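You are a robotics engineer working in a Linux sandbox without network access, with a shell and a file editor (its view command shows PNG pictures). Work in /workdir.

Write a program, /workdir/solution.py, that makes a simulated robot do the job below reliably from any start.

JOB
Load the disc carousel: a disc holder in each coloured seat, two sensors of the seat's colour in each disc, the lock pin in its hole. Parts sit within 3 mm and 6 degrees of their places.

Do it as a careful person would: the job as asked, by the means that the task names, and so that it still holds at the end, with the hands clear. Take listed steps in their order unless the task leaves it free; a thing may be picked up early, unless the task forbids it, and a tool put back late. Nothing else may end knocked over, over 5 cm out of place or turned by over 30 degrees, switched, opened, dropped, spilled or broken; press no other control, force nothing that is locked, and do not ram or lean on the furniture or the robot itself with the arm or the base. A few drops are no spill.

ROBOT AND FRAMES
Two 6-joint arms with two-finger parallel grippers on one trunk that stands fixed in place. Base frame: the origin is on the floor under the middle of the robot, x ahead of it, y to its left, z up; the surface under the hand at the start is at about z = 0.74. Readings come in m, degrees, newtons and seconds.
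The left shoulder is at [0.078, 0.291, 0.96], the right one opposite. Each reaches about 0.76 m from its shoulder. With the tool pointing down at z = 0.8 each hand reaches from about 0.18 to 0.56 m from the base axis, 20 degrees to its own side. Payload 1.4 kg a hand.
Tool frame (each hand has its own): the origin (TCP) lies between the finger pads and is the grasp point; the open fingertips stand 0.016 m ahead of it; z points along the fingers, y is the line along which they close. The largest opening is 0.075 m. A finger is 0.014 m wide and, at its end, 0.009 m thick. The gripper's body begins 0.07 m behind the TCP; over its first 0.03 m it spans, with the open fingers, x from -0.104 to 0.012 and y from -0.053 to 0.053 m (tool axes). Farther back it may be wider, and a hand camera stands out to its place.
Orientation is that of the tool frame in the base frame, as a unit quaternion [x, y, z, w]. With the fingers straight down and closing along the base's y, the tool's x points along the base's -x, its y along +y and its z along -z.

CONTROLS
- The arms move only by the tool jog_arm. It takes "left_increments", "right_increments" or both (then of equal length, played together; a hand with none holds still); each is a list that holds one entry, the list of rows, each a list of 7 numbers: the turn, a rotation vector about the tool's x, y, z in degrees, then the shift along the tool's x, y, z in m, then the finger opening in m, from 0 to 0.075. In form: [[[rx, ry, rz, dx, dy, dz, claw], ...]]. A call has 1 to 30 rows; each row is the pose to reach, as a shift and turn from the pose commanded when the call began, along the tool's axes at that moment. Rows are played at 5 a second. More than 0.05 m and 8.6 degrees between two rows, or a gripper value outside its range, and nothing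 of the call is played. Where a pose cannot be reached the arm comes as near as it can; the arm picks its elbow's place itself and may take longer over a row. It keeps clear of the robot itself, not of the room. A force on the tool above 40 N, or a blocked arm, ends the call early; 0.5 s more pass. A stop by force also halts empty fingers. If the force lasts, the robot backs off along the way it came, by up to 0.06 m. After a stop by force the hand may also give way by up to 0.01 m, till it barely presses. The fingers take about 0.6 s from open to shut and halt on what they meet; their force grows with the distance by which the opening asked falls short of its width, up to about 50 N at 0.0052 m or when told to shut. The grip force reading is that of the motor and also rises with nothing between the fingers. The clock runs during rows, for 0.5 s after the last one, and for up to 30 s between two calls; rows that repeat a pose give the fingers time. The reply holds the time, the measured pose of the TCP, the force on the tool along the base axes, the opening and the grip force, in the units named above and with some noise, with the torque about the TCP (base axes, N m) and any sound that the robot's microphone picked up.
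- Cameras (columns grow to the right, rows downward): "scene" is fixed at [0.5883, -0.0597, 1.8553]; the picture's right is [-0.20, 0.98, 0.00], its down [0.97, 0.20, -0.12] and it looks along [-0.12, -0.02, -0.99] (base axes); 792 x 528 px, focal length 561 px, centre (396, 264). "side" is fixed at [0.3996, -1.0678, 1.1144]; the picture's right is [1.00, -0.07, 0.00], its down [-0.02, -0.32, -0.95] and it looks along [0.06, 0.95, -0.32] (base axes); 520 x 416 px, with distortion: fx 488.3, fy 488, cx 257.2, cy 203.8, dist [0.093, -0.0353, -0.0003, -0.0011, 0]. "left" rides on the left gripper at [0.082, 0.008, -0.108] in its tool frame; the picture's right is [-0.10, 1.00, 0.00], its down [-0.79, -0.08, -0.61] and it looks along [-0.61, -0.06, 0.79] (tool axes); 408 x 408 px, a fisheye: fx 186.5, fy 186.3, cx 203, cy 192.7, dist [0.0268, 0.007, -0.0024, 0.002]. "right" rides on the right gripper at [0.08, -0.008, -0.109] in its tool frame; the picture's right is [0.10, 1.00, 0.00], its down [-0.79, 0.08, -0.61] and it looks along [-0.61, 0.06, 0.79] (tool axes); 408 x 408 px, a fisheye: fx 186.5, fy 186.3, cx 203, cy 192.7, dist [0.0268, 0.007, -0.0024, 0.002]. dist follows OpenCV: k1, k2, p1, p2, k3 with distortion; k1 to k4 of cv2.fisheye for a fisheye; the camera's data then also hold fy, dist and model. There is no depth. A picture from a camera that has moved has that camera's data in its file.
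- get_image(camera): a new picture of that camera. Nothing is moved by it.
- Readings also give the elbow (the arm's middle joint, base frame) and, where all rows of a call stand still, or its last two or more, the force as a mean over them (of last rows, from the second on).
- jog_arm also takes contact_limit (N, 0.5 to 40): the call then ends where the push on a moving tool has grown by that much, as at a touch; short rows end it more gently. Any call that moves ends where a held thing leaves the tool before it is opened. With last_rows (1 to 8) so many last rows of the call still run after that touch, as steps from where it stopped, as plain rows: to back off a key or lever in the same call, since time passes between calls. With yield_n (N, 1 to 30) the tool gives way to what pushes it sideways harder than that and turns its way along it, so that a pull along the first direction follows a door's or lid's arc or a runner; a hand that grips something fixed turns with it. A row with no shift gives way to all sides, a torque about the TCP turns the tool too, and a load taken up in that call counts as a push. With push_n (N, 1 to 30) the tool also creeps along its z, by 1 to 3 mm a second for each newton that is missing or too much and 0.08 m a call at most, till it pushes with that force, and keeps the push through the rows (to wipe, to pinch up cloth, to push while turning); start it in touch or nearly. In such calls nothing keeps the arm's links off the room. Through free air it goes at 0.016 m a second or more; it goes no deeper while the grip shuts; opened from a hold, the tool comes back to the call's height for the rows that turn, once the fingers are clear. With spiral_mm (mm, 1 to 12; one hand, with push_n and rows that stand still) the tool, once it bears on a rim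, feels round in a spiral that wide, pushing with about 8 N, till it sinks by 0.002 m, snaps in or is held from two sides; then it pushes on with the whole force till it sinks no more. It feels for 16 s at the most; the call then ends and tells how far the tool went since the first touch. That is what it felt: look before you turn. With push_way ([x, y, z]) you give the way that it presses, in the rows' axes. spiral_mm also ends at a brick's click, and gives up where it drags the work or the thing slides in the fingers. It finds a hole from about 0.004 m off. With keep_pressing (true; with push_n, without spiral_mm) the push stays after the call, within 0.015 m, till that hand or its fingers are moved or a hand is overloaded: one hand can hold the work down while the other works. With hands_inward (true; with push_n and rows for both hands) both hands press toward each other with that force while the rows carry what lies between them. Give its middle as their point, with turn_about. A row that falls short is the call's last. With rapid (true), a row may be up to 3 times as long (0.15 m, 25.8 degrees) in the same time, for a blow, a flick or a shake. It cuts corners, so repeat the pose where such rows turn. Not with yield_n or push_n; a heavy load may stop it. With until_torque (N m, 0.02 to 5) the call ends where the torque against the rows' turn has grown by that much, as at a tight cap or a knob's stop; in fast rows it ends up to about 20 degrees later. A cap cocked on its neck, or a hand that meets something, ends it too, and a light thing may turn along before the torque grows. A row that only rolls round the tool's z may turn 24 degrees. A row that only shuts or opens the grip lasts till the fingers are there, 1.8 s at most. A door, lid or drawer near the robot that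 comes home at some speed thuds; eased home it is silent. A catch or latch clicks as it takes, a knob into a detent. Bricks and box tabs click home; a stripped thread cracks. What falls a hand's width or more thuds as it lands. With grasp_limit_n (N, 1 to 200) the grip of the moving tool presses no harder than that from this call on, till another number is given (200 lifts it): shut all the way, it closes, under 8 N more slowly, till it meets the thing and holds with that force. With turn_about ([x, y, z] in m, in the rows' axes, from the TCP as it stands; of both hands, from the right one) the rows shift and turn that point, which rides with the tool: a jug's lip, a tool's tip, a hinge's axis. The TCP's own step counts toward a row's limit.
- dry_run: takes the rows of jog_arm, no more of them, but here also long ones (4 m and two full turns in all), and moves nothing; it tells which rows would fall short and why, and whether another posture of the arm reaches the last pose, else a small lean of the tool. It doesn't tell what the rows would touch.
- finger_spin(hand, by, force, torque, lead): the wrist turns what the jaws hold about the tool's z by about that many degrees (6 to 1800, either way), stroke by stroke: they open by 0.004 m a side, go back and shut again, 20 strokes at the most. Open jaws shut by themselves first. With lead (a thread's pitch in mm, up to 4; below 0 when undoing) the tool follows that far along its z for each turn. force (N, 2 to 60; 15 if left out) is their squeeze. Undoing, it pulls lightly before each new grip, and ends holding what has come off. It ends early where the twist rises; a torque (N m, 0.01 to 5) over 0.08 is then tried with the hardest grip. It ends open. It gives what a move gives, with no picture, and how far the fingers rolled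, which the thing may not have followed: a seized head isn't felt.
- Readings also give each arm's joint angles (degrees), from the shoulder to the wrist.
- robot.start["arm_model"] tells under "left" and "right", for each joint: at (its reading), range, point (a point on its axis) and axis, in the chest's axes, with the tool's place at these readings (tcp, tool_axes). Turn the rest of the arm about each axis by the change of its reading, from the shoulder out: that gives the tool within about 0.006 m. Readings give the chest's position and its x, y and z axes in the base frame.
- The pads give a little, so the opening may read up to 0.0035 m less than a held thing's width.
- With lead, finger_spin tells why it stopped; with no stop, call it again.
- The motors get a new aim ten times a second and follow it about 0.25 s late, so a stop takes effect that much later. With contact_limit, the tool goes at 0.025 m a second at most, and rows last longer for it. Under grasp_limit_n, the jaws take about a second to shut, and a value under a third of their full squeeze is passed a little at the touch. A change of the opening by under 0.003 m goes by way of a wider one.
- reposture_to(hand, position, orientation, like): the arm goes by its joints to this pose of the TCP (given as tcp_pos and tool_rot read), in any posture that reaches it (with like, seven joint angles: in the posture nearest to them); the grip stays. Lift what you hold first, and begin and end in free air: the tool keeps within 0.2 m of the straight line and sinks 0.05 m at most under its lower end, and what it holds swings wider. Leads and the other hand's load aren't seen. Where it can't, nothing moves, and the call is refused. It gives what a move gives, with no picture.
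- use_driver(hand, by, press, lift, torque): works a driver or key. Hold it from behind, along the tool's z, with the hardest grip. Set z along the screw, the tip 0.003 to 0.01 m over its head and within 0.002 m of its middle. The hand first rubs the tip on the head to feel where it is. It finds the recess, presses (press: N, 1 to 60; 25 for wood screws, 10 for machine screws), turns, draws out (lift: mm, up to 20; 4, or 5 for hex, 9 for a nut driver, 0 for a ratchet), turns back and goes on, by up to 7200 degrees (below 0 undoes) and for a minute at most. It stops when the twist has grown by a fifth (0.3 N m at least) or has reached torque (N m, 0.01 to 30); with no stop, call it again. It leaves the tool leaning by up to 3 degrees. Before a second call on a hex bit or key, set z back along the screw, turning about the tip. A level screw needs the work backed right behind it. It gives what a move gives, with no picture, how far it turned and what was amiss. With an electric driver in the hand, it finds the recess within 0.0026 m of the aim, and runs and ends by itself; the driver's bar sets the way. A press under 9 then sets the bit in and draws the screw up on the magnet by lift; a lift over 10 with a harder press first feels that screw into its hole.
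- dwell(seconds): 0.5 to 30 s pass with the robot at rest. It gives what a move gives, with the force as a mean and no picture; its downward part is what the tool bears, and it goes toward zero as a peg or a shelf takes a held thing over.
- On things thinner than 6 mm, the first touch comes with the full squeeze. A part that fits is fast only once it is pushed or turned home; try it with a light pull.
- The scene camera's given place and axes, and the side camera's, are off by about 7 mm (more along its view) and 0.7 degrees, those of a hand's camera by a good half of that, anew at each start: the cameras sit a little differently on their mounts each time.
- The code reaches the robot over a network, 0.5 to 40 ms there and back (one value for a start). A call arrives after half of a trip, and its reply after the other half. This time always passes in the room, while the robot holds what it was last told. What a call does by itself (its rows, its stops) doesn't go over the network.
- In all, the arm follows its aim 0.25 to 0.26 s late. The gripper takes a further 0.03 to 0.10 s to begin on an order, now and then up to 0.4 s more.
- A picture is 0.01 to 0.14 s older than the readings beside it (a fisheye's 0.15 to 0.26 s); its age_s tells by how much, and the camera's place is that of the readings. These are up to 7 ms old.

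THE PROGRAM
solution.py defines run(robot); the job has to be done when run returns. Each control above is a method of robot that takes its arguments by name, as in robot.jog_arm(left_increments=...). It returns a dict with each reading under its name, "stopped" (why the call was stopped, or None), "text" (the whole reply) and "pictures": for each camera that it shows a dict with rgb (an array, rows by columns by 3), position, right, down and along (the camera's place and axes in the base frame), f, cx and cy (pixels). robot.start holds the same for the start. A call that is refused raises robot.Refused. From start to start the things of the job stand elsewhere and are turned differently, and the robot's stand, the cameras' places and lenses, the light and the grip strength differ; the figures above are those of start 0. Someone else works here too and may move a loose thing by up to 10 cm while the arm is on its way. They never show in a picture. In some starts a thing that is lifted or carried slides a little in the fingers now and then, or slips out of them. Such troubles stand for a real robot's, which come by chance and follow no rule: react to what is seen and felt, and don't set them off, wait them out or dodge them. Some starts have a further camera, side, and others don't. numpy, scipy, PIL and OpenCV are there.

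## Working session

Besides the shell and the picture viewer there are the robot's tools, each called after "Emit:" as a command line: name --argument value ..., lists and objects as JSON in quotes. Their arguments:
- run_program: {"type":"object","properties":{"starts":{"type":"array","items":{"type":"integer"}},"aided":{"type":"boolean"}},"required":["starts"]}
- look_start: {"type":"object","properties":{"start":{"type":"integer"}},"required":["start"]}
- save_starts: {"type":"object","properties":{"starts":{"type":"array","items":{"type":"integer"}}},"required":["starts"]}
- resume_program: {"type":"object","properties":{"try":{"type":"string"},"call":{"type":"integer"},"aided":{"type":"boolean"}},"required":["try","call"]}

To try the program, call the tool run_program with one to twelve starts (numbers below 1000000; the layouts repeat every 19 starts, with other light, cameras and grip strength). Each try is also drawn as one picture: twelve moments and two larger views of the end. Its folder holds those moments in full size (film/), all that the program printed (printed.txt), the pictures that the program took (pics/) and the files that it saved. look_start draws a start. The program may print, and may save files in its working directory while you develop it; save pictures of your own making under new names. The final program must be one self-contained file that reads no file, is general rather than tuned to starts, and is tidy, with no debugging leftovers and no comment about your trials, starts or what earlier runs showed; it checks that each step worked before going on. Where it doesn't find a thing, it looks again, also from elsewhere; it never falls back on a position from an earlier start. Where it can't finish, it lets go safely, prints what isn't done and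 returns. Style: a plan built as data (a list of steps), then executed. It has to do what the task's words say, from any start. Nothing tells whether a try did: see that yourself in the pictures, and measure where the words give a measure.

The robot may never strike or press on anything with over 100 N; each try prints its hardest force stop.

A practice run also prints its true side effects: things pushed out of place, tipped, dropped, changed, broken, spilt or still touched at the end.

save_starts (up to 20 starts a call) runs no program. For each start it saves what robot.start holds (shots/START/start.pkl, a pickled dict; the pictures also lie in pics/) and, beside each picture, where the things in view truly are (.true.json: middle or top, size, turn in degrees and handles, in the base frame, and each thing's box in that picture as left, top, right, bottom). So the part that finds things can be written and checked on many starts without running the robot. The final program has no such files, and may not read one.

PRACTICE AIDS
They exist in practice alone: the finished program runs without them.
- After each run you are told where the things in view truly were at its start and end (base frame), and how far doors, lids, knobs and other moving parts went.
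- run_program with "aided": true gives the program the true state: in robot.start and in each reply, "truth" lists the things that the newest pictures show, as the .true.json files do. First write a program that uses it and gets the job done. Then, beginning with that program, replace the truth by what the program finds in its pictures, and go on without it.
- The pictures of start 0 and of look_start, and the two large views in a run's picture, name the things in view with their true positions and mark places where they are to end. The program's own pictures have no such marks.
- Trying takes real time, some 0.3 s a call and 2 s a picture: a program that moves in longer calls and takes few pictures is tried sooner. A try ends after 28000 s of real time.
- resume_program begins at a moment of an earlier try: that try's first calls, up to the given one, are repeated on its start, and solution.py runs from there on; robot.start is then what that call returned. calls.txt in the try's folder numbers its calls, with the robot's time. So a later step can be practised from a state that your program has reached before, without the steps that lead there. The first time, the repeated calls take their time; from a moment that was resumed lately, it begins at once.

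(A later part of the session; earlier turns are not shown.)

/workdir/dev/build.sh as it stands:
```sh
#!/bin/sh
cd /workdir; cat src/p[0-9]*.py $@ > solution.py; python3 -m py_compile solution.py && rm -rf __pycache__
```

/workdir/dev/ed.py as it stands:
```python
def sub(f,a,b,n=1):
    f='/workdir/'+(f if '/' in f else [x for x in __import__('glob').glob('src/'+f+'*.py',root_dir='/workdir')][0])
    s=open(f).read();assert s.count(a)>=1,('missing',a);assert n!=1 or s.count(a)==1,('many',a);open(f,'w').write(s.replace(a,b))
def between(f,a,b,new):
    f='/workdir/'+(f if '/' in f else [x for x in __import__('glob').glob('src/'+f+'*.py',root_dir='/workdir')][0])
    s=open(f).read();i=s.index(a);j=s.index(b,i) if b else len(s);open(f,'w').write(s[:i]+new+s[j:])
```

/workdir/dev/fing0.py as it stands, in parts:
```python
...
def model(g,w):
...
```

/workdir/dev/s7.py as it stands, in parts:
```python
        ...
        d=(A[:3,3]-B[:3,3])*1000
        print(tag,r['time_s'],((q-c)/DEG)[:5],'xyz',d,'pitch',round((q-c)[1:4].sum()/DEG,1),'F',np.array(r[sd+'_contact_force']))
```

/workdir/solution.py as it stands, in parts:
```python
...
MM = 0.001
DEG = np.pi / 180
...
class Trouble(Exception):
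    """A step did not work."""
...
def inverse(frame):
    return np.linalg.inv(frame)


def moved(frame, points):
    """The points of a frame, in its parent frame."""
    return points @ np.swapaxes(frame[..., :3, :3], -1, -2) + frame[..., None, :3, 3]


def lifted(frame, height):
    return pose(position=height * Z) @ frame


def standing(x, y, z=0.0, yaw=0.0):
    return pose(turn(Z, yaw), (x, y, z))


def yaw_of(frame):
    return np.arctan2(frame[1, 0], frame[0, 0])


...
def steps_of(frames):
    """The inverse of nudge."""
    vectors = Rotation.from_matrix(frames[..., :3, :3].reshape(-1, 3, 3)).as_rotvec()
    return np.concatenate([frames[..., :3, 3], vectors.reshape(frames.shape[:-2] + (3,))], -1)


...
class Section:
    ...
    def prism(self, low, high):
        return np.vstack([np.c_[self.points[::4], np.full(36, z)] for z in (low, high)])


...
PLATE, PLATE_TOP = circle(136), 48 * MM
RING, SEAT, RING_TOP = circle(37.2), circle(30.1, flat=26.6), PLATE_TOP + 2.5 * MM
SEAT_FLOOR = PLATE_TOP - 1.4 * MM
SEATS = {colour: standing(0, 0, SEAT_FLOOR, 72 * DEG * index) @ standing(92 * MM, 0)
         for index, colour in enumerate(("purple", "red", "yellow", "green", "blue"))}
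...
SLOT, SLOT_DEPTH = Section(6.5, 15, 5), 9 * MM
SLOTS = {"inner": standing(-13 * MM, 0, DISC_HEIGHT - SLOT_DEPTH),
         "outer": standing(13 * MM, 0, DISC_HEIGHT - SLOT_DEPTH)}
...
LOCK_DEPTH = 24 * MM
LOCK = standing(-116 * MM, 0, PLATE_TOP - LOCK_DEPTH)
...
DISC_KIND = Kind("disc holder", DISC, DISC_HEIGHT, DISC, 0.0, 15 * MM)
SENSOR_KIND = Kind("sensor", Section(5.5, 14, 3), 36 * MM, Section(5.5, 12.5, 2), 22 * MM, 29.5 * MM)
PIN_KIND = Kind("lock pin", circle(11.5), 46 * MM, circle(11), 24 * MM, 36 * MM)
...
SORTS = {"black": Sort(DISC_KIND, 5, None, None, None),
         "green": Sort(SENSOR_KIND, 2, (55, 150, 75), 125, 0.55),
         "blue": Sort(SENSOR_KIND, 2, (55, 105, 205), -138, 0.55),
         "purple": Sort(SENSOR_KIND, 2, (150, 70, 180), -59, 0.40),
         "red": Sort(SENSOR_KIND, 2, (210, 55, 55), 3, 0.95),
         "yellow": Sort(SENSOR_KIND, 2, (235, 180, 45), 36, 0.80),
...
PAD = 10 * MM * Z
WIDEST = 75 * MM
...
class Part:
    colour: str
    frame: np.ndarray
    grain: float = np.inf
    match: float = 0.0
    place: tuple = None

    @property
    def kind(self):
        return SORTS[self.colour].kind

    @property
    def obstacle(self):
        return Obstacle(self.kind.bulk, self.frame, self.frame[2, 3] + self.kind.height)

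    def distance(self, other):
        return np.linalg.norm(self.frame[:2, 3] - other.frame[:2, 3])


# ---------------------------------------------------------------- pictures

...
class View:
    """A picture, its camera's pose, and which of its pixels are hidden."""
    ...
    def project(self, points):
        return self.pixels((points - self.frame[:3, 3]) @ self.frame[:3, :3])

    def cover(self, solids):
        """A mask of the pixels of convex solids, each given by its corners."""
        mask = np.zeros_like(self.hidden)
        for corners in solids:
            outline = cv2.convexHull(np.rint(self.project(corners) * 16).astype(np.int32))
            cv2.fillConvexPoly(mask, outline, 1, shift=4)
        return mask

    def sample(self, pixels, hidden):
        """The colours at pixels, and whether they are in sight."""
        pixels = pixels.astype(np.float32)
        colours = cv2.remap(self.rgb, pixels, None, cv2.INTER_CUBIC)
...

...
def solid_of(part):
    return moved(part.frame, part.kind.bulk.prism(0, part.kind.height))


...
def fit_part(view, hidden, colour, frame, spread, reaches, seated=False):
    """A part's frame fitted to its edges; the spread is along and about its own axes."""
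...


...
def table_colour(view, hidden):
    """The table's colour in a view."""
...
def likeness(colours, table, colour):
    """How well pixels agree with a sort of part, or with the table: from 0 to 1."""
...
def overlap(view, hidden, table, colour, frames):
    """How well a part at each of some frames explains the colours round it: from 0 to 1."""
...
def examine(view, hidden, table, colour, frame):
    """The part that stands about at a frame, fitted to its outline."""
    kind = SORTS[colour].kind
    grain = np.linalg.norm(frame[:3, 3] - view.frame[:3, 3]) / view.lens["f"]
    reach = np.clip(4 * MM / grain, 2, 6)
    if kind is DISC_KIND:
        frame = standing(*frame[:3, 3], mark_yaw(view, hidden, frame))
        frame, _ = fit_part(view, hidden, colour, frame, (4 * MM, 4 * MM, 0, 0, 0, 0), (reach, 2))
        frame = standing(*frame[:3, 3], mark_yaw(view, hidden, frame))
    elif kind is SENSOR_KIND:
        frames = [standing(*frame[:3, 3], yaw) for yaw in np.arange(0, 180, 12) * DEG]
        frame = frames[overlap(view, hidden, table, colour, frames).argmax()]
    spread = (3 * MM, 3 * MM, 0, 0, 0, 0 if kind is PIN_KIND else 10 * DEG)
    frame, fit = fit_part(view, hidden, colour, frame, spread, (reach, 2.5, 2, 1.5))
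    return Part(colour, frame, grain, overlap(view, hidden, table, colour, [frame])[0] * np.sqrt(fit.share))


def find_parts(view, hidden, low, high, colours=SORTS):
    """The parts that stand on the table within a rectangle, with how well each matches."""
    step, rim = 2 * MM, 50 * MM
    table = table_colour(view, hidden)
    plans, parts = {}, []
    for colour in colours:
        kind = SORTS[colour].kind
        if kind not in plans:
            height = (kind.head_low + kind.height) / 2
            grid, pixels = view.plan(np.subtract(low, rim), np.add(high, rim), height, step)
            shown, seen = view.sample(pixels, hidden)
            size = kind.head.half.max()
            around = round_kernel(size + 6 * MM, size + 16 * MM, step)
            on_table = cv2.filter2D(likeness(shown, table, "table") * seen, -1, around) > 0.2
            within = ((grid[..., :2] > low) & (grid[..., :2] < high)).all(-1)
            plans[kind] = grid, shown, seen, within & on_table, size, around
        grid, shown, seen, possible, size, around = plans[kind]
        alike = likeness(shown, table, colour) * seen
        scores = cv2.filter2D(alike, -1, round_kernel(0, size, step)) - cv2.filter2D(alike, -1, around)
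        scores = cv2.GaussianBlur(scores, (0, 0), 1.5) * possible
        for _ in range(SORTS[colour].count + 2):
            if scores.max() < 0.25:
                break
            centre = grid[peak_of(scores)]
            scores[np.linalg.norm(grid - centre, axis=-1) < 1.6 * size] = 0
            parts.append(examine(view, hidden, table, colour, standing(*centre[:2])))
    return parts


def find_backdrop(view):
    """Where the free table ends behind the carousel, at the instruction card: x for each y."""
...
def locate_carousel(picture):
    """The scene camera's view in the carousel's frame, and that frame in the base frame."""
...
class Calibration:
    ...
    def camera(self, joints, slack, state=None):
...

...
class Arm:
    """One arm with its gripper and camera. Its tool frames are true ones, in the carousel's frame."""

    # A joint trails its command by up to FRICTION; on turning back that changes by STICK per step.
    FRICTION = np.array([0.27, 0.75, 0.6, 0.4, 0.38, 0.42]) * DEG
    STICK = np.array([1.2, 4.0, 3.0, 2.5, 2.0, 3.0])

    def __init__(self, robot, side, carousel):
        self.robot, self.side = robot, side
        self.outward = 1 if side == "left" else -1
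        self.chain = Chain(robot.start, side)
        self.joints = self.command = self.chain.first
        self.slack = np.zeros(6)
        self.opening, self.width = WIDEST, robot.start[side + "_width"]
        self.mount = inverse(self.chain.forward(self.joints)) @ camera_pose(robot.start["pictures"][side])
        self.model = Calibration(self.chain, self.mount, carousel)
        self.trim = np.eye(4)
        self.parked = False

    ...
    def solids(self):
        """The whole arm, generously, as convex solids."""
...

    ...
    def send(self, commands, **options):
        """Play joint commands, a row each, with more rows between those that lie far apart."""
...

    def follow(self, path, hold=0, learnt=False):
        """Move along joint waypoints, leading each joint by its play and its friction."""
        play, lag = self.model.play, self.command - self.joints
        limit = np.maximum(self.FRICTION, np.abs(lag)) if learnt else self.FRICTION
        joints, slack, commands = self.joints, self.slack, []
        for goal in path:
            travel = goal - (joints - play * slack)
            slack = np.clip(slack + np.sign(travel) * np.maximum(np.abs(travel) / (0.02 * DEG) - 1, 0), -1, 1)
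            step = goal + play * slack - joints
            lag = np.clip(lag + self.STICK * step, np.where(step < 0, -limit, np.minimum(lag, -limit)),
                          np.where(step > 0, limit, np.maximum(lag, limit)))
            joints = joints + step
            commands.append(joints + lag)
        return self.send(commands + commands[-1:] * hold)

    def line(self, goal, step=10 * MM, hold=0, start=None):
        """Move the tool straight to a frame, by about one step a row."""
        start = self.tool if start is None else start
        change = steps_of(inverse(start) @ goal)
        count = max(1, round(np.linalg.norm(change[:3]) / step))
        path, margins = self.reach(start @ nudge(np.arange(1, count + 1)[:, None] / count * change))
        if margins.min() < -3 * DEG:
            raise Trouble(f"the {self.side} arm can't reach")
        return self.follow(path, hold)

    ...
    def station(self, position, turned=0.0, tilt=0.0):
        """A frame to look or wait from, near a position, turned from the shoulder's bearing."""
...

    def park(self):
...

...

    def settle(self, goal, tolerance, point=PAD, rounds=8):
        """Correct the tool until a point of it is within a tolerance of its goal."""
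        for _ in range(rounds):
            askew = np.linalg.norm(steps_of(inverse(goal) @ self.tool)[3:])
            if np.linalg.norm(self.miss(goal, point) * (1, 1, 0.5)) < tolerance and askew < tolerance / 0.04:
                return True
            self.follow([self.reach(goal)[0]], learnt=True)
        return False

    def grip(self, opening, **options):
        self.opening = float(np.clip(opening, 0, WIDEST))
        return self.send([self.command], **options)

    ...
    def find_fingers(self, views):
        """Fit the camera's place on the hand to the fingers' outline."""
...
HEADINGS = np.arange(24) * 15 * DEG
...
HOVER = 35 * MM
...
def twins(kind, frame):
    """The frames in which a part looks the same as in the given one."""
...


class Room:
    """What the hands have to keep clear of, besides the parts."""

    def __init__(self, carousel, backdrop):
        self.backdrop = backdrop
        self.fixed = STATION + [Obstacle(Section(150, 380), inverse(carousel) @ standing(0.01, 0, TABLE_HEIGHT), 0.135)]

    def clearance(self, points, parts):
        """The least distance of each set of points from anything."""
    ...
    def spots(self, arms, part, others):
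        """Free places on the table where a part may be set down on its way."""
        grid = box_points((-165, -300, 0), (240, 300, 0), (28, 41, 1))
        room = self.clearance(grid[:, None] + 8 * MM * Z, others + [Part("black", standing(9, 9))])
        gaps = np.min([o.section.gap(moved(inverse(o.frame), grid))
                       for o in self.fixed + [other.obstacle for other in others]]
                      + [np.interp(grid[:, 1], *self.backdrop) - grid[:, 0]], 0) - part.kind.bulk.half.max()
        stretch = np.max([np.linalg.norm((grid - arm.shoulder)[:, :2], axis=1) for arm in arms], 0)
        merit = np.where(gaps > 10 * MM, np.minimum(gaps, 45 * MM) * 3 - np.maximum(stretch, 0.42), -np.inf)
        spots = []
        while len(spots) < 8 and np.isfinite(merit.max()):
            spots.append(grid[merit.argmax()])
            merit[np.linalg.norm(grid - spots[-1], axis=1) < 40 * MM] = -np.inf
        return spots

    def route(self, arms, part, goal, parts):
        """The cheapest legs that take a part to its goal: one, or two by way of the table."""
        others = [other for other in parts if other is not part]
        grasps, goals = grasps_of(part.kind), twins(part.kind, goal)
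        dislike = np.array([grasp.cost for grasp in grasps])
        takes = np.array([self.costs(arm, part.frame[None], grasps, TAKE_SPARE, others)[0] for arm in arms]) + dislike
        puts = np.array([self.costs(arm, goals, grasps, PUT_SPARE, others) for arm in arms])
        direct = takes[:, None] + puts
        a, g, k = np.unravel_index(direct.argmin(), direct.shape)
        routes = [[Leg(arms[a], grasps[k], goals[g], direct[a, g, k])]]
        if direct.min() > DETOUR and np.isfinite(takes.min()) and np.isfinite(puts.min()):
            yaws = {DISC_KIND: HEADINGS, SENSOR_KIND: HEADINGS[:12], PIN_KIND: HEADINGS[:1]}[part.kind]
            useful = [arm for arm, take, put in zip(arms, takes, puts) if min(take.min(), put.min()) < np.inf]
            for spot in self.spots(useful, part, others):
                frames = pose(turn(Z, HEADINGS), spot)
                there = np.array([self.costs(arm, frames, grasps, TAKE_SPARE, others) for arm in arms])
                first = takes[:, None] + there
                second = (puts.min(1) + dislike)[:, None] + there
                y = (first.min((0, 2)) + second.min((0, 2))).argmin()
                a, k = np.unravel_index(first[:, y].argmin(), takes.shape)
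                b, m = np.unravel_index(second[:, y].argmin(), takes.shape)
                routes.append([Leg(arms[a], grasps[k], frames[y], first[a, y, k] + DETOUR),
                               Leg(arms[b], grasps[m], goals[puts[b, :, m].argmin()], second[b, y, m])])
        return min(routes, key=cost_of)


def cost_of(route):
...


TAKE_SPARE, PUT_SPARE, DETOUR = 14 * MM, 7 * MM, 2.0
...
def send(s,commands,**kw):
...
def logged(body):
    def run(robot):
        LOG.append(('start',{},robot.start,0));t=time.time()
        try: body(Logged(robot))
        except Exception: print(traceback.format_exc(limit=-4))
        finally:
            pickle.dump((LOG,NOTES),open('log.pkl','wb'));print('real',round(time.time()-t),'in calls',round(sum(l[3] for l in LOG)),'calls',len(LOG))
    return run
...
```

View /workdir/tmp/a.png

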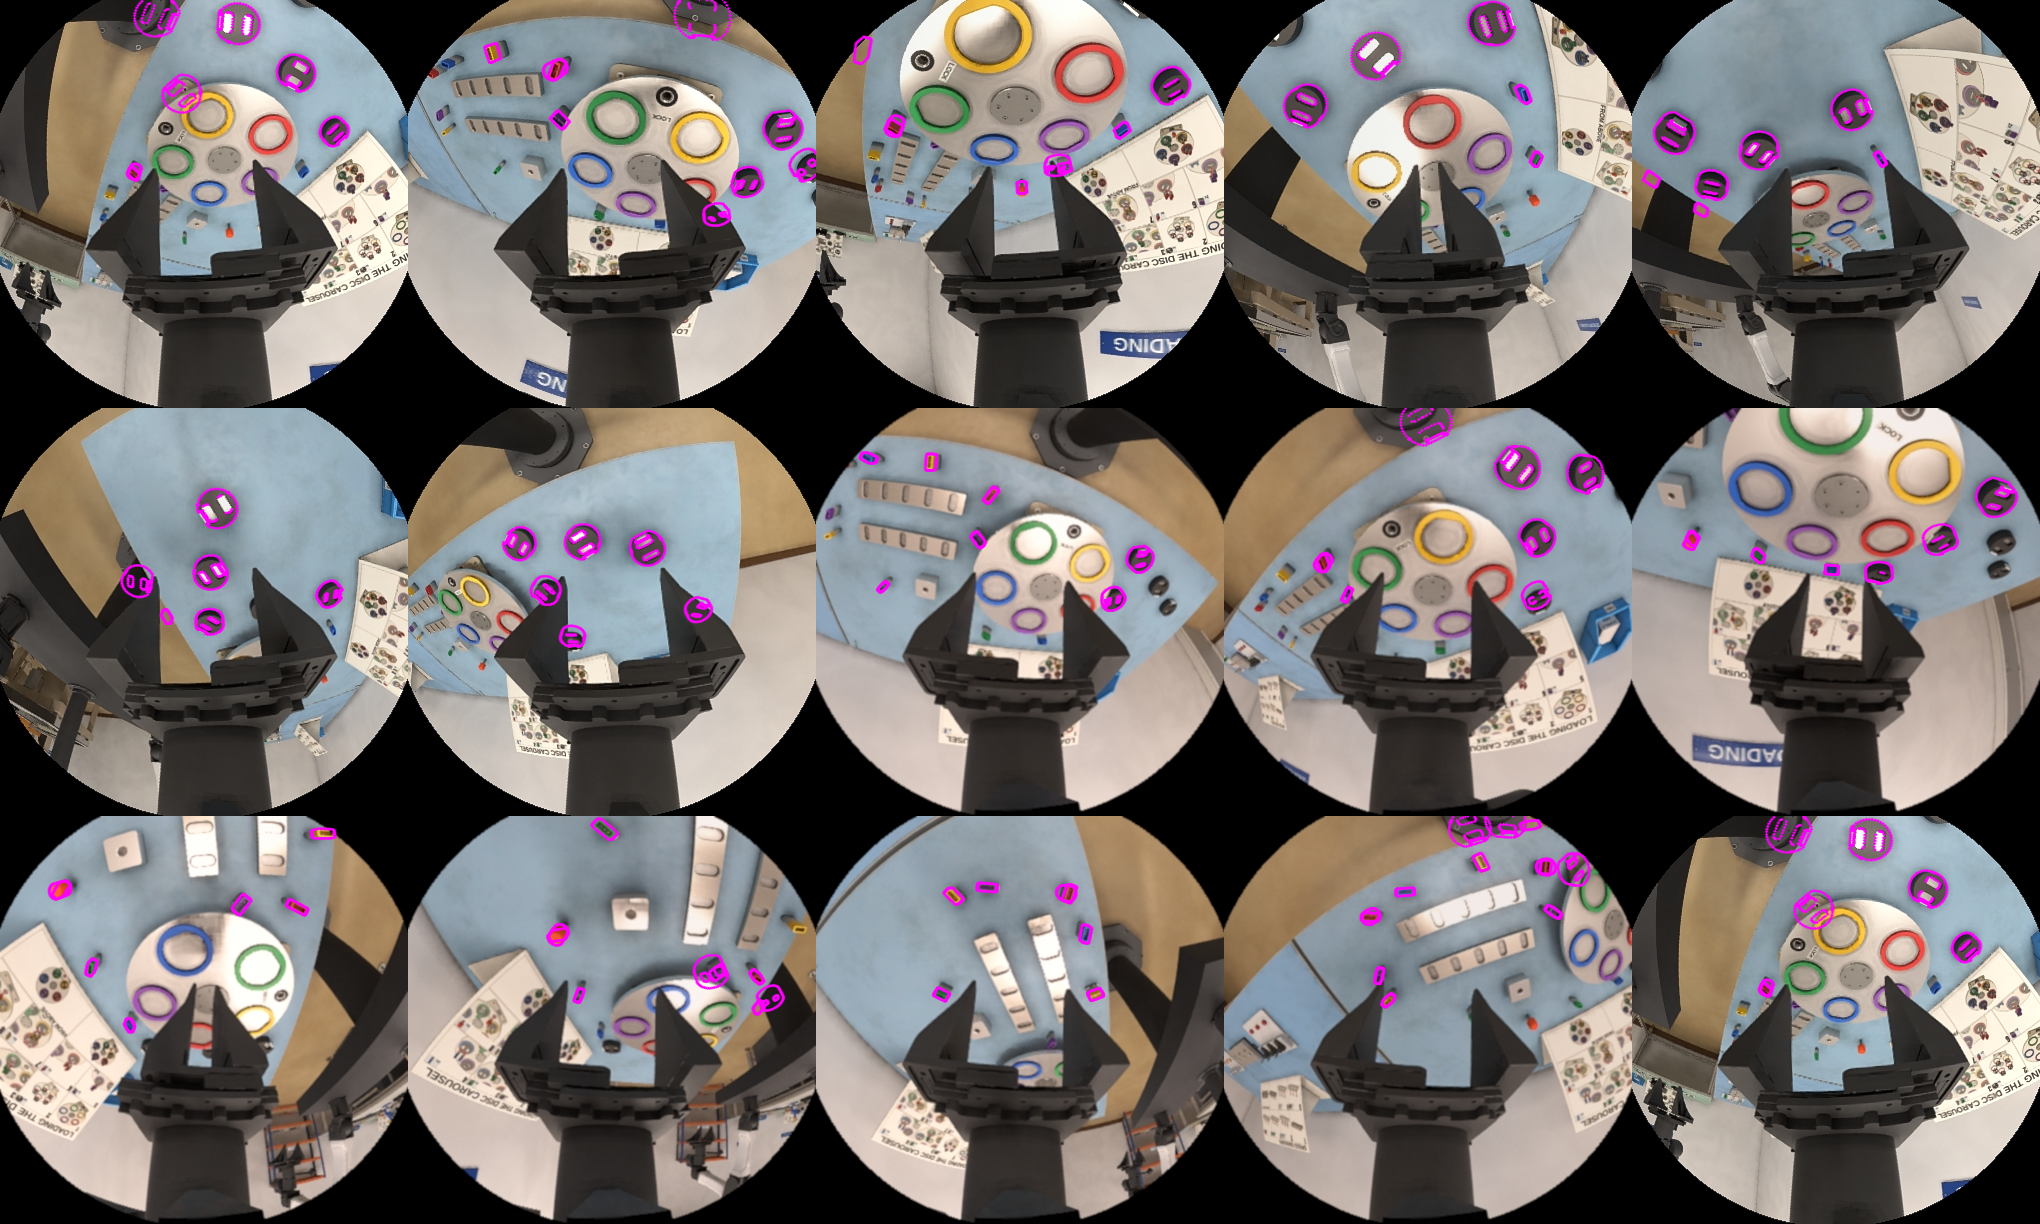

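```bash
cd /workdir; export OMP_NUM_THREADS=1 OPENBLAS_NUM_THREADS=1
cat > tmp/e.py <<'E'
import sys;sys.path.insert(0,'/workdir/dev')
from ed import *
between('p3','    # A joint trails its command','    def __init__(self, robot, side','''    # A moving joint trails its command by FRICTION, give or take JUMP. On turning back,
    # that changes by STICK for each degree.
    FRICTION = np.array([0.25, 0.8, 0.22, 0.36, 0.5, 0.44]) * DEG
    JUMP = np.array([0.03, 0.17, 0.15, 0.17, 0.22, 0.12]) * DEG
    STICK = np.array([1.2, 8.0, 3.0, 4.0, 5.0, 5.0])
    SUBSETS = np.indices((2,) * 6).reshape(6, -1).T

''')
between('p3','    def follow(self','    def line(','''    def follow(self, path, hold=0, **options):
        """Move along joint waypoints, leading each joint by its play and its friction."""
        play, most = self.model.play, self.FRICTION + 2 * self.JUMP
        joints, slack, lag, commands = self.joints, self.slack, np.clip(self.command - self.joints, -most, most), []
        for goal in path:
            travel = goal - (joints - play * slack)
            moving = np.abs(travel) > self.JUMP / 2
            slack = np.where(moving, np.sign(travel), slack)
            step = np.where(moving, goal + play * slack - joints, 0)
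            limit = np.maximum(self.FRICTION, np.sign(step) * lag - np.abs(step) / 2)
            lag = np.where(moving, np.clip(lag + self.STICK * step, -limit, limit), lag)
            joints = joints + step
            commands.append(joints + lag)
        return self.send(commands + commands[-1:] * hold, **options)

''')
between('p3','    def settle(self','    def grip(','''    def settle(self, goal, leeway, point=PAD, rounds=8):
        """Bring a point of the tool to its goal, within a leeway aside, in height and in angle.

        Every joint that moves adds its own error, so as few are moved as will do.
        """
        leeway = np.repeat(leeway, (2, 1, 3))
        for _ in range(rounds):
            true = self.joints - self.model.play * self.slack
            probes = true + np.vstack([np.zeros(6), 1e-5 * np.eye(6)])
            tools = self.trim @ self.model.camera(probes, 0) @ inverse(self.mount)
            misses = np.c_[moved(tools, point[None])[:, 0] - moved(goal, point[None]),
                           steps_of(tools @ inverse(goal))[:, 3:]] / leeway
            miss, slopes = misses[0], (misses[1:] - misses[0]) / 1e-5
            if max(np.linalg.norm(miss[:2]), abs(miss[2]), np.linalg.norm(miss[3:])) < 1:
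                return True
            steps = -miss @ np.linalg.pinv(self.SUBSETS[1:, :, None] * slopes)
            steps = steps * (np.abs(steps) > self.JUMP / 2)
            costs = ((miss + steps @ slopes) ** 2).sum(1) + (steps != 0) @ (self.JUMP ** 2 * (slopes ** 2).sum(1))
            self.follow([true + steps[np.where(steps.any(1), costs, np.inf).argmin()]])
        return False

''')
sub('p1','''22 * MM, 29.5 * MM)''','''22 * MM, 26 * MM)''')
sub('p1','''    place: tuple = None
''','''    view: object = None
''')
sub('p2','''    return Part(colour, frame, grain, overlap(view, hidden, table, colour, [frame])[0] * np.sqrt(fit.share))
''','''    return Part(colour, frame, grain, overlap(view, hidden, table, colour, [frame])[0] * np.sqrt(fit.share), view)


def vanished(view, hidden, table, part):
    """Whether a view shows the bare table where a part should stand."""
    kind = part.kind
    points = moved(part.frame, kind.head.prism(kind.head_low, kind.height) * (0.6, 0.6, 1))
    colours, seen = view.sample(view.project(points)[None], hidden)
    return (likeness(colours, table, "table") * seen).mean() > 0.7
''')
sub('p2','''def find_parts(view, hidden, low, high, colours=SORTS):''','''def find_parts(view, hidden, table, low, high, colours=SORTS):''')
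sub('p2','''    table = table_colour(view, hidden)
    plans, parts''','''    plans, parts''')
sub('p4','''class Room:''','''def nearest_twin(kind, frame, other):
    frames = twins(kind, frame)
    return frames[(frames[:, :3, :3] * other[:3, :3]).sum((1, 2)).argmax()]


class Room:''')
sub('p4','''        room = self.clearance(grid[:, None] + 8 * MM * Z, others + [Part("black", standing(9, 9))])
''','')
sub('p4','''            yaws = {DISC_KIND: HEADINGS, SENSOR_KIND: HEADINGS[:12], PIN_KIND: HEADINGS[:1]}[part.kind]
''','')
E
python3 tmp/e.py
cat > src/p5_job.py <<'E'
# ---------------------------------------------------------------- the job

Step = namedtuple("Step", "name colour seat slot")
PLAN = ([Step(f"disc holder in the {seat} seat", "black", seat, None) for seat in SEATS]
        + [Step(f"{seat} sensor in the {slot} slot", seat, seat, slot)
           for seat in ("green", "blue", "purple", "red", "yellow") for slot in SLOTS]
        + [Step("lock pin in its hole", "orange", None, None)])

# Places to look from: x, y towards the arm's own side, z; turn to that side, tilt; opening.
SURVEY = [((-0.10, 0.08, 0.21), 0, 0, 75), ((-0.09, -0.04, 0.17), 65, 5, 75), ((0.0, 0.0, 0.17), 0, 30, 45),
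          ((0.0, 0.10, 0.17), -70, 5, 15), ((0.10, 0.22, 0.17), -85, 15, 75), ((-0.08, 0.36, 0.21), 0, 0, 75)]
TABLE_AREA = np.array([(-0.21, -0.62), (0.30, 0.62)])

# Leeways of a pose: aside, in height, in angle.
ROUGH, FINE = (1.5 * MM, 2.5 * MM, 1.2 * DEG), (0.6 * MM, 1.8 * MM, 1.0 * DEG)


class Job:
    def __init__(self, robot):
        self.robot, self.loose, self.fitted = robot, [], {}
        view, self.carousel = locate_carousel(robot.start["pictures"]["scene"])
        self.scene_frame = view.frame
        self.arms = [Arm(robot, side, self.carousel) for side in ("left", "right")]

    @property
    def parts(self):
        return self.loose + list(self.fitted.values())

    def scene_view(self):
        view = View(self.robot.get_image(camera="scene")["pictures"]["scene"], self.scene_frame)
        view.hidden |= view.cover([solid for arm in self.arms for solid in arm.solids()])
        return view

    def look(self, arm, held=None):
        return arm.look(self.fitted.values(), held)

    def survey(self):
        for arm in self.arms:
            arm.park()
        scene = self.scene_view()
        self.room = Room(self.carousel, find_backdrop(scene))
        self.take_stock(scene, (0, 0), 1.0)
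        for arm in self.arms:
            views = []
            for (x, y, z), turned, tilt, opening in SURVEY:
                arm.opening = opening * MM
                arm.travel(arm.station(np.array([x, y * arm.outward, z]), turned * arm.outward * DEG, tilt * DEG))
                views.append(self.look(arm))
            arm.find_fingers(views)
            arm.park()
            for view in views:
                self.take_stock(view, view.frame[:2, 3], 0.25)

    def take_stock(self, view, centre, half):
        """Bring the loose parts up to date with what a view shows of a square of the table."""
        low, high = np.clip([np.subtract(centre, half), np.add(centre, half)], *TABLE_AREA)
        on_plate = [solid_of(part) for part in self.fitted.values()]
        hidden = view.hidden | view.cover(on_plate + [PLATE.prism(42 * MM, RING_TOP)])
        table = table_colour(view, hidden)
        self.loose = [part for part in self.loose
                      if np.abs(part.frame[:2, 3] - centre).max() > half or not vanished(view, hidden, table, part)]
        for new in sorted(find_parts(view, hidden, table, low, high), key=lambda part: -part.match):
            old = min(self.loose, key=new.distance, default=None)
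            if new.match < 0.55:
                break
            if old is None or new.distance(old) > new.kind.bulk.half.min() + old.kind.bulk.half.min():
                self.loose.append(new)
            elif old.view is not view and new.match ** 2 / new.grain > 0.8 * old.match ** 2 / old.grain:
                old.frame = nearest_twin(new.kind, new.frame, old.frame)
                old.colour, old.grain, old.match, old.view = new.colour, new.grain, new.match, view

    def refit(self, view, part, spread, others=(), seated=False):
        """Fit a part's frame anew to a view."""
        hidden = view.hidden | view.cover([solid_of(other) for other in others if other is not part])
        part.frame, fit = fit_part(view, hidden, part.colour, part.frame, spread, (5, 3, 2, 1.5), seated)
        return fit

    def take(self, arm, part, grasp):
        """Pick a part up; gives it with its frame in the tool's."""
        arm.opening = min(grasp.width + TAKE_SPARE, WIDEST)
        yaw = 0 if part.kind is PIN_KIND else 6 * DEG
        arm.travel(lifted(part.frame @ grasp.frame, HOVER + 15 * MM))
        view = self.look(arm)
        self.take_stock(view, part.frame[:2, 3], 0.14)
        if part not in self.loose:
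            raise Trouble("the part has been moved")
        self.refit(view, part, (3 * MM, 3 * MM, 0, 0, 0, yaw))
        above = part.kind.height - part.kind.grip_height + 10 * MM
        arm.line(lifted(part.frame @ grasp.frame, above))
        self.refit(self.look(arm), part, (2 * MM, 2 * MM, 0, 0, 0, yaw))
        arm.settle(lifted(part.frame @ grasp.frame, above), ROUGH)
        arm.line(part.frame @ grasp.frame, 5 * MM)
        arm.settle(part.frame @ grasp.frame, (1.0 * MM, 1.5 * MM, 1.2 * DEG))
        arm.grip(0)
        if not -5 * MM < arm.width - grasp.width < 2 * MM:
            raise Trouble("the fingers missed the part")
        self.refit(self.look(arm), part, (2 * MM, 2 * MM, 0, 0, 0, yaw))
        self.loose.remove(part)
        held = Part(part.colour, inverse(arm.tool) @ part.frame)
        arm.line(lifted(arm.tool, HOVER))
        return held

    def sight(self, arm, held, holder):
        """Look, and fit the held part and the disc that it goes into; gives the held part in the room."""
        view = self.look(arm, held)
        part = Part(held.colour, arm.tool @ held.frame)
        self.refit(view, part, (1 * MM, 1 * MM, 0.3 * MM, 0.3 * DEG, 0.3 * DEG, 0 if part.kind is PIN_KIND else 2 * DEG))
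        held.frame = inverse(arm.tool) @ part.frame
        if holder:
            self.refit(view, holder, (1 * MM, 1 * MM, 0, 0, 0, 3 * DEG), [part, *self.fitted.values()], True)
        return part

    def put(self, arm, held, grasp, goal, depth, holder=None):
        """Set a held part into a place of some depth; the goal is in the holder's frame, if any."""
        def place():
            return holder.frame @ goal if holder else goal

        def tool(height):
            return lifted(place(), height) @ inverse(held.frame)

        arm.travel(tool(depth + 22 * MM))
        self.sight(arm, held, holder)
        arm.line(tool(depth + 5 * MM), 5 * MM)
        for _ in range(6):
            self.sight(arm, held, holder)
            arm.settle(tool(depth + 4 * MM), FINE, held.frame[:3, 3])
            arm.line(tool(-3 * MM), 3 * MM, hold=1)
            part = self.sight(arm, held, holder)
            if part.frame[2, 3] - place()[2, 3] < 1.8 * MM:
                break
            arm.line(tool(depth + 5 * MM), 5 * MM)
        arm.follow([arm.joints - arm.model.play * arm.slack])
        arm.grip(grasp.width + PUT_SPARE)
        arm.line(lifted(arm.tool, HOVER), 7 * MM)
        part.frame = standing(*part.frame[:2, 3], place()[2, 3], yaw_of(part.frame))
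        self.refit(self.look(arm), part, (2 * MM, 2 * MM, 0, 0, 0, 0 if part.kind is PIN_KIND else 3 * DEG), self.parts, True)
        return part

    def do(self, step):
        holder = self.fitted[PLAN[list(SEATS).index(step.seat)]] if step.slot else None
        goal, depth = ((holder.frame @ SLOTS[step.slot], SLOT_DEPTH) if holder else
                       (SEATS[step.seat], RING_TOP - SEAT_FLOOR) if step.seat else (LOCK, LOCK_DEPTH))
        routes = [(self.room.route(self.arms, part, goal, self.parts), part) for part in self.loose if part.colour == step.colour]
        if not routes:
            raise Trouble("no such part is in sight")
        route, part = min(routes, key=lambda pair: cost_of(pair[0]))
        if not np.isfinite(cost_of(route)):
            raise Trouble("no way")
        for leg in route:
            for arm in self.arms:
                if arm is not leg.arm:
                    arm.park()
            held = self.take(leg.arm, part, leg.grasp)
            if leg is route[-1]:
                local = inverse(holder.frame) @ leg.goal if holder else leg.goal
                self.fitted[step] = self.put(leg.arm, held, leg.grasp, local, depth, holder)
            else:
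                part = self.put(leg.arm, held, leg.grasp, leg.goal, 0)
                self.loose.append(part)


def run(robot):
    job = Job(robot)
    job.survey()
    for step in PLAN:
        for _ in range(2):
            try:
                job.do(step)
                break
            except Trouble as trouble:
                print(step.name, trouble)
    for arm in job.arms:
        arm.park()
E
cat > dev/wrap.py <<'E'


# ---- dev wrap
import pickle, time, traceback, sys
np.set_printoptions(precision=4,suppress=True,linewidth=200)
LOG=[];NOTES=[];TXT=[];JOB=[]
def say(*a): TXT.append(f"{len(LOG)-1:4d} "+' '.join(str(x) for x in a))
def mm(v): return '['+' '.join(f'{x*1000:.1f}' for x in v)+']'
def six(e): return mm(e[:3])+'['+' '.join(f'{x/DEG:.1f}' for x in e[3:])+']'
class Logged:
    def __init__(s,robot): s.r=robot;s.start=robot.start;s.Refused=robot.Refused
    def __getattr__(s,name):
        def call(**kw):
            t=time.time();r=getattr(s.r,name)(**kw);LOG.append((name,kw,r,time.time()-t))
            if 'heard' in r.get('text','') or 'thud' in r.get('text','') or r.get('stopped'): say('TEXT',r['text'][-300:].replace('\n',' | '))
            return r
        return call
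def hook(cls,name):
    def deco(f):
        old=getattr(cls,name)
        setattr(cls,name,lambda s,*a,**k:f(old,s,*a,**k))
    return deco
@hook(Arm,'send')
def _(old,s,commands,**kw):
    q0,c0=s.joints,s.command
    try: return old(s,commands,**kw)
    finally: NOTES.append(('send',len(LOG),s.side,dict(q0=q0,c0=c0,cmds=np.array(commands),q=s.joints,slack=s.slack,tool=s.tool,opening=s.opening,width=s.width)))
@hook(Arm,'look')
def _(old,s,*a,**kw):
    before=s.trim@s.model.camera(s.joints,s.slack);t0=s.tool
    v=old(s,*a,**kw);v.index=len(LOG)
    NOTES.append(('look',len(LOG),s.side,dict(frame=v.frame,located=v.located,fit=tuple(v.fit),q=s.joints,slack=s.slack,width=s.width,mount=s.mount,state=s.model.state,before=before,hidden=np.packbits(v.hidden))))
    say('  look',s.side[0],v.located,v.fit.matched,round(v.fit.share,2),'tip moved',mm(moved(s.tool,PAD[None])[0]-moved(t0,PAD[None])[0]),'q',(s.joints/DEG).round(0).astype(int).tolist())
    return v
@hook(Arm,'settle')
def _(old,s,goal,leeway,point=PAD,**kw):
    n=len(LOG);m0=s.miss(goal,point);r=old(s,goal,leeway,point,**kw)
    say('  settle',r,len(LOG)-n,mm(m0),'->',mm(s.miss(goal,point)),(steps_of(s.tool@inverse(goal))[3:]/DEG).round(1));return r
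@hook(Arm,'line')
def _(old,s,goal,*a,**kw):
    r=old(s,goal,*a,**kw);say('  line z',mm(goal[2:3,3]),'miss',mm(s.miss(goal)),'F',r[s.side+'_contact_force']);return r
@hook(Arm,'grip')
def _(old,s,*a,**kw):
    r=old(s,*a,**kw);say('  grip',mm([s.opening,s.width]),r[s.side+'_gripper_force']);return r
@hook(Job,'refit')
def _(old,s,view,part,*a,**kw):
    f0=part.frame;r=old(s,view,part,*a,**kw)
    NOTES.append(('refit',getattr(view,'index',0),part.colour,dict(before=f0,frame=part.frame,fit=tuple(r))))
    say('    refit',part.colour,r.matched,round(r.share,2),six(steps_of(inverse(f0)@part.frame)),'at',mm(part.frame[:3,3]),round(yaw_of(part.frame)/DEG,1));return r
@hook(Job,'take')
def _(old,s,arm,part,grasp,*a,**kw):
    say(' TAKE',arm.side,part.colour,mm(part.frame[:3,3]),'tilt',round(np.arcsin(-grasp.frame[2,0])/DEG),'w',mm([grasp.width]));h=old(s,arm,part,grasp,*a,**kw)
    say('  held off',six(steps_of(grasp.frame@h.frame)));return h
@hook(Job,'put')
def _(old,s,arm,held,grasp,goal,depth,holder=None):
    say(' PUT',mm((holder.frame@goal if holder else goal)[:3,3]));p=old(s,arm,held,grasp,goal,depth,holder)
    say('  placed off',six(steps_of(inverse(holder.frame@goal if holder else goal)@p.frame)));return p
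@hook(Job,'do')
def _(old,s,step):
    JOB[:]=[s];say('STEP',step.name,'loose',[(p.colour[:3],round(float(p.match),2)) for p in s.loose] if step is PLAN[0] else len(s.loose))
    try: return old(s,step)
    except Trouble as t: say('TROUBLE',t);raise
_run=run
def run(robot):
    LOG.append(('start',{},robot.start,0));t=time.time()
    try: _run(Logged(robot))
    except Exception: print(traceback.format_exc(limit=-4))
    finally:
        for l in LOG[1:]:
            for p in l[2].get('pictures',{}).values(): p['rgb']=cv2.imencode('.png',p['rgb'])[1]
        pickle.dump((LOG,NOTES),open('log.pkl','wb'));open('log.txt','w').write('\n'.join(TXT)+'\n')
        print('real',round(time.time()-t),'in calls',round(sum(l[3] for l in LOG)),'calls',len(LOG))
E
echo 'del PLAN[7:-1]' > dev/short.py
sh dev/build.sh dev/wrap.py dev/short.py; wc -l solution.py; df -h /workdir | tail -1
```

```text
1323 solution.py
/dev/vda        252G  1.9G   80G   3% /
```

Emit:
run_program --starts '[1,2]' --aided true

```text
start 1: the program ran to its end; ended at 250 s after 213 calls; force stops 0; side effects: none; picture: runs/011_start1/film.png
truly, at the start (base frame, m): disc holder middle [0.222, 0.139, 0.75], turned -22.0 degrees; green-top sensor middle [0.215, 0.043, 0.758], turned 64.0 degrees; green-top sensor middle [0.533, -0.242, 0.758], turned 37.0 degrees; disc holder middle [0.284, 0.264, 0.75], turned 155.0 degrees; blue-top sensor middle [0.404, 0.133, 0.758], turned -76.0 degrees; blue-top sensor middle [0.237, -0.422, 0.758], turned 51.0 degrees; disc holder middle [0.34, 0.151, 0.75], turned 19.0 degrees; purple-top sensor middle [0.237, -0.225, 0.758], turned -161.0 degrees; purple-top sensor middle [0.343, -0.486, 0.758], turned -40.0 degrees; disc holder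 middle [0.418, 0.393, 0.75], turned 80.0 degrees; red-top sensor middle [0.225, -0.132, 0.758], turned 42.0 degrees; red-top sensor middle [0.484, -0.175, 0.758], turned -108.0 degrees; disc holder middle [0.546, 0.121, 0.75], turned 114.0 degrees; yellow-top sensor middle [0.322, -0.159, 0.758], turned -88.0 degrees; yellow-top sensor middle [0.29, -0.152, 0.758], turned 108.0 degrees; lock pin middle [0.525, -0.14, 0.763], turned -158.0 degrees
truly, at the end (base frame, m): disc holder middle [0.222, 0.139, 0.75], turned -22.0 degrees; green-top sensor middle [0.215, 0.043, 0.758], turned 64.0 degrees; green-top sensor middle [0.533, -0.242, 0.758], turned 37.0 degrees; disc holder middle [0.308, 0.033, 0.796], turned -126.0 degrees; blue-top sensor middle [0.404, 0.133, 0.758], turned -76.0 degrees; blue-top sensor middle [0.237, -0.422, 0.758], turned 51.0 degrees; disc holder middle [0.34, 0.151, 0.75], turned 19.0 degrees; purple-top sensor middle [0.237, -0.225, 0.758], turned -161.0 degrees; purple-top sensor middle [0.343, -0.486, 0.758], turned -40.0 degrees; disc holder middle [0.407, 0.066, 0.796], turned 163.0 degrees; red-top sensor middle [0.225, -0.132, 0.758], turned 42.0 degrees; red-top sensor middle [0.484, -0.175, 0.758], turned -108.0 degrees; disc holder middle [0.47, -0.02, 0.796], turned 89.0 degrees; yellow-top sensor middle [0.322, -0.159, 0.758], turned -88.0 degrees; yellow-top sensor middle [0.29, -0.152, 0.758], turned 108.0 degrees; lock pin middle [0.525, -0.14, 0.763], turned -158.0 degrees
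disc holder in the green seat the fingers missed the part
disc holder in the green seat the fingers missed the part
disc holder in the blue seat the fingers missed the part
disc holder in the blue seat the fingers missed the part
Traceback (most recent call last):
  File "solution.py", line 1245, in run
    job.do(step)
    ~~~~~~^^^^^^
  File "solution.py", line 1271, in <lambda>
    setattr(cls,name,lambda s,*a,**k:f(old,s,*a,**k))
                                     ~^^^^^^^^^^^^^^
  File "solution.py", line 1311, in _
    try: return old(s,step)
                ~~~^^^^^^^^
  File "solution.py", line 1217, in do
    holder = self.fitted[PLAN[list(SEATS).index(step.seat)]] if step.slot else None
             ~~~~~~~~~~~^^^^^^^^^^^^^^^^^^^^^^^^^^^^^^^^^^^^
KeyError: Step(name='disc holder in the green seat', colour='black', seat='green', slot=None)

real 272 in calls 253 calls 214

start 2: the program ran to its end; ended at 446 s after 392 calls; force stops 0; side effects: none; picture: runs/011_start2/film.png
truly, at the start (base frame, m): disc holder middle [0.608, 0.067, 0.75], turned -32.0 degrees; green-top sensor middle [0.302, -0.5, 0.758], turned -155.0 degrees; green-top sensor middle [0.278, -0.297, 0.758], turned 38.0 degrees; disc holder middle [0.435, 0.401, 0.75], turned -157.0 degrees; blue-top sensor middle [0.594, -0.292, 0.758], turned -134.0 degrees; blue-top sensor middle [0.468, -0.499, 0.758], turned -170.0 degrees; disc holder middle [0.354, 0.228, 0.75], turned 6.0 degrees; purple-top sensor middle [0.484, -0.313, 0.758], turned 120.0 degrees; purple-top sensor middle [0.503, -0.379, 0.758], turned -176.0 degrees; disc holder middle [0.605, 0.205, 0.75], turned 164.0 degrees; red-top sensor middle [0.522, -0.177, 0.758], turned 143.0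 degrees; red-top sensor middle [0.289, -0.444, 0.758], turned 108.0 degrees; disc holder middle [0.473, 0.179, 0.75], turned 102.0 degrees; yellow-top sensor middle [0.619, -0.084, 0.758], turned 163.0 degrees; yellow-top sensor middle [0.273, -0.18, 0.758], turned -57.0 degrees; lock pin middle [0.297, -0.133, 0.763], turned 135.0 degrees
truly, at the end (base frame, m): disc holder middle [0.455, -0.107, 0.799], turned 19.0 degrees; green-top sensor middle [0.367, -0.068, 0.815], turned -58.0 degrees; green-top sensor middle [0.345, -0.081, 0.815], turned -59.0 degrees; disc holder middle [0.52, -0.019, 0.796], turned 89.0 degrees; blue-top sensor middle [0.594, -0.292, 0.758], turned -134.0 degrees; blue-top sensor middle [0.468, -0.499, 0.758], turned -170.0 degrees; disc holder middle [0.356, 0.034, 0.796], turned -126.0 degrees; purple-top sensor middle [0.484, -0.313, 0.758], turned 120.0 degrees; purple-top sensor middle [0.503, -0.379, 0.758], turned -176.0 degrees; disc holder middle [0.357, -0.073, 0.796], turned -58.0 degrees; red-top sensor middle [0.522, -0.177, 0.758], turned 143.0 degrees; red-top sensor middle [0.289, -0.444, 0.758], turned 108.0 degrees; disc holder middle [0.458, 0.066, 0.796], turned 163.0 degrees; yellow-top sensor middle [0.619, -0.084, 0.758], turned 163.0 degrees; yellow-top sensor middle [0.273, -0.18, 0.758], turned -57.0 degrees; lock pin middle [0.314, -0.02, 0.785], turned 135.0 degrees
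real 552 in calls 491 calls 393
```

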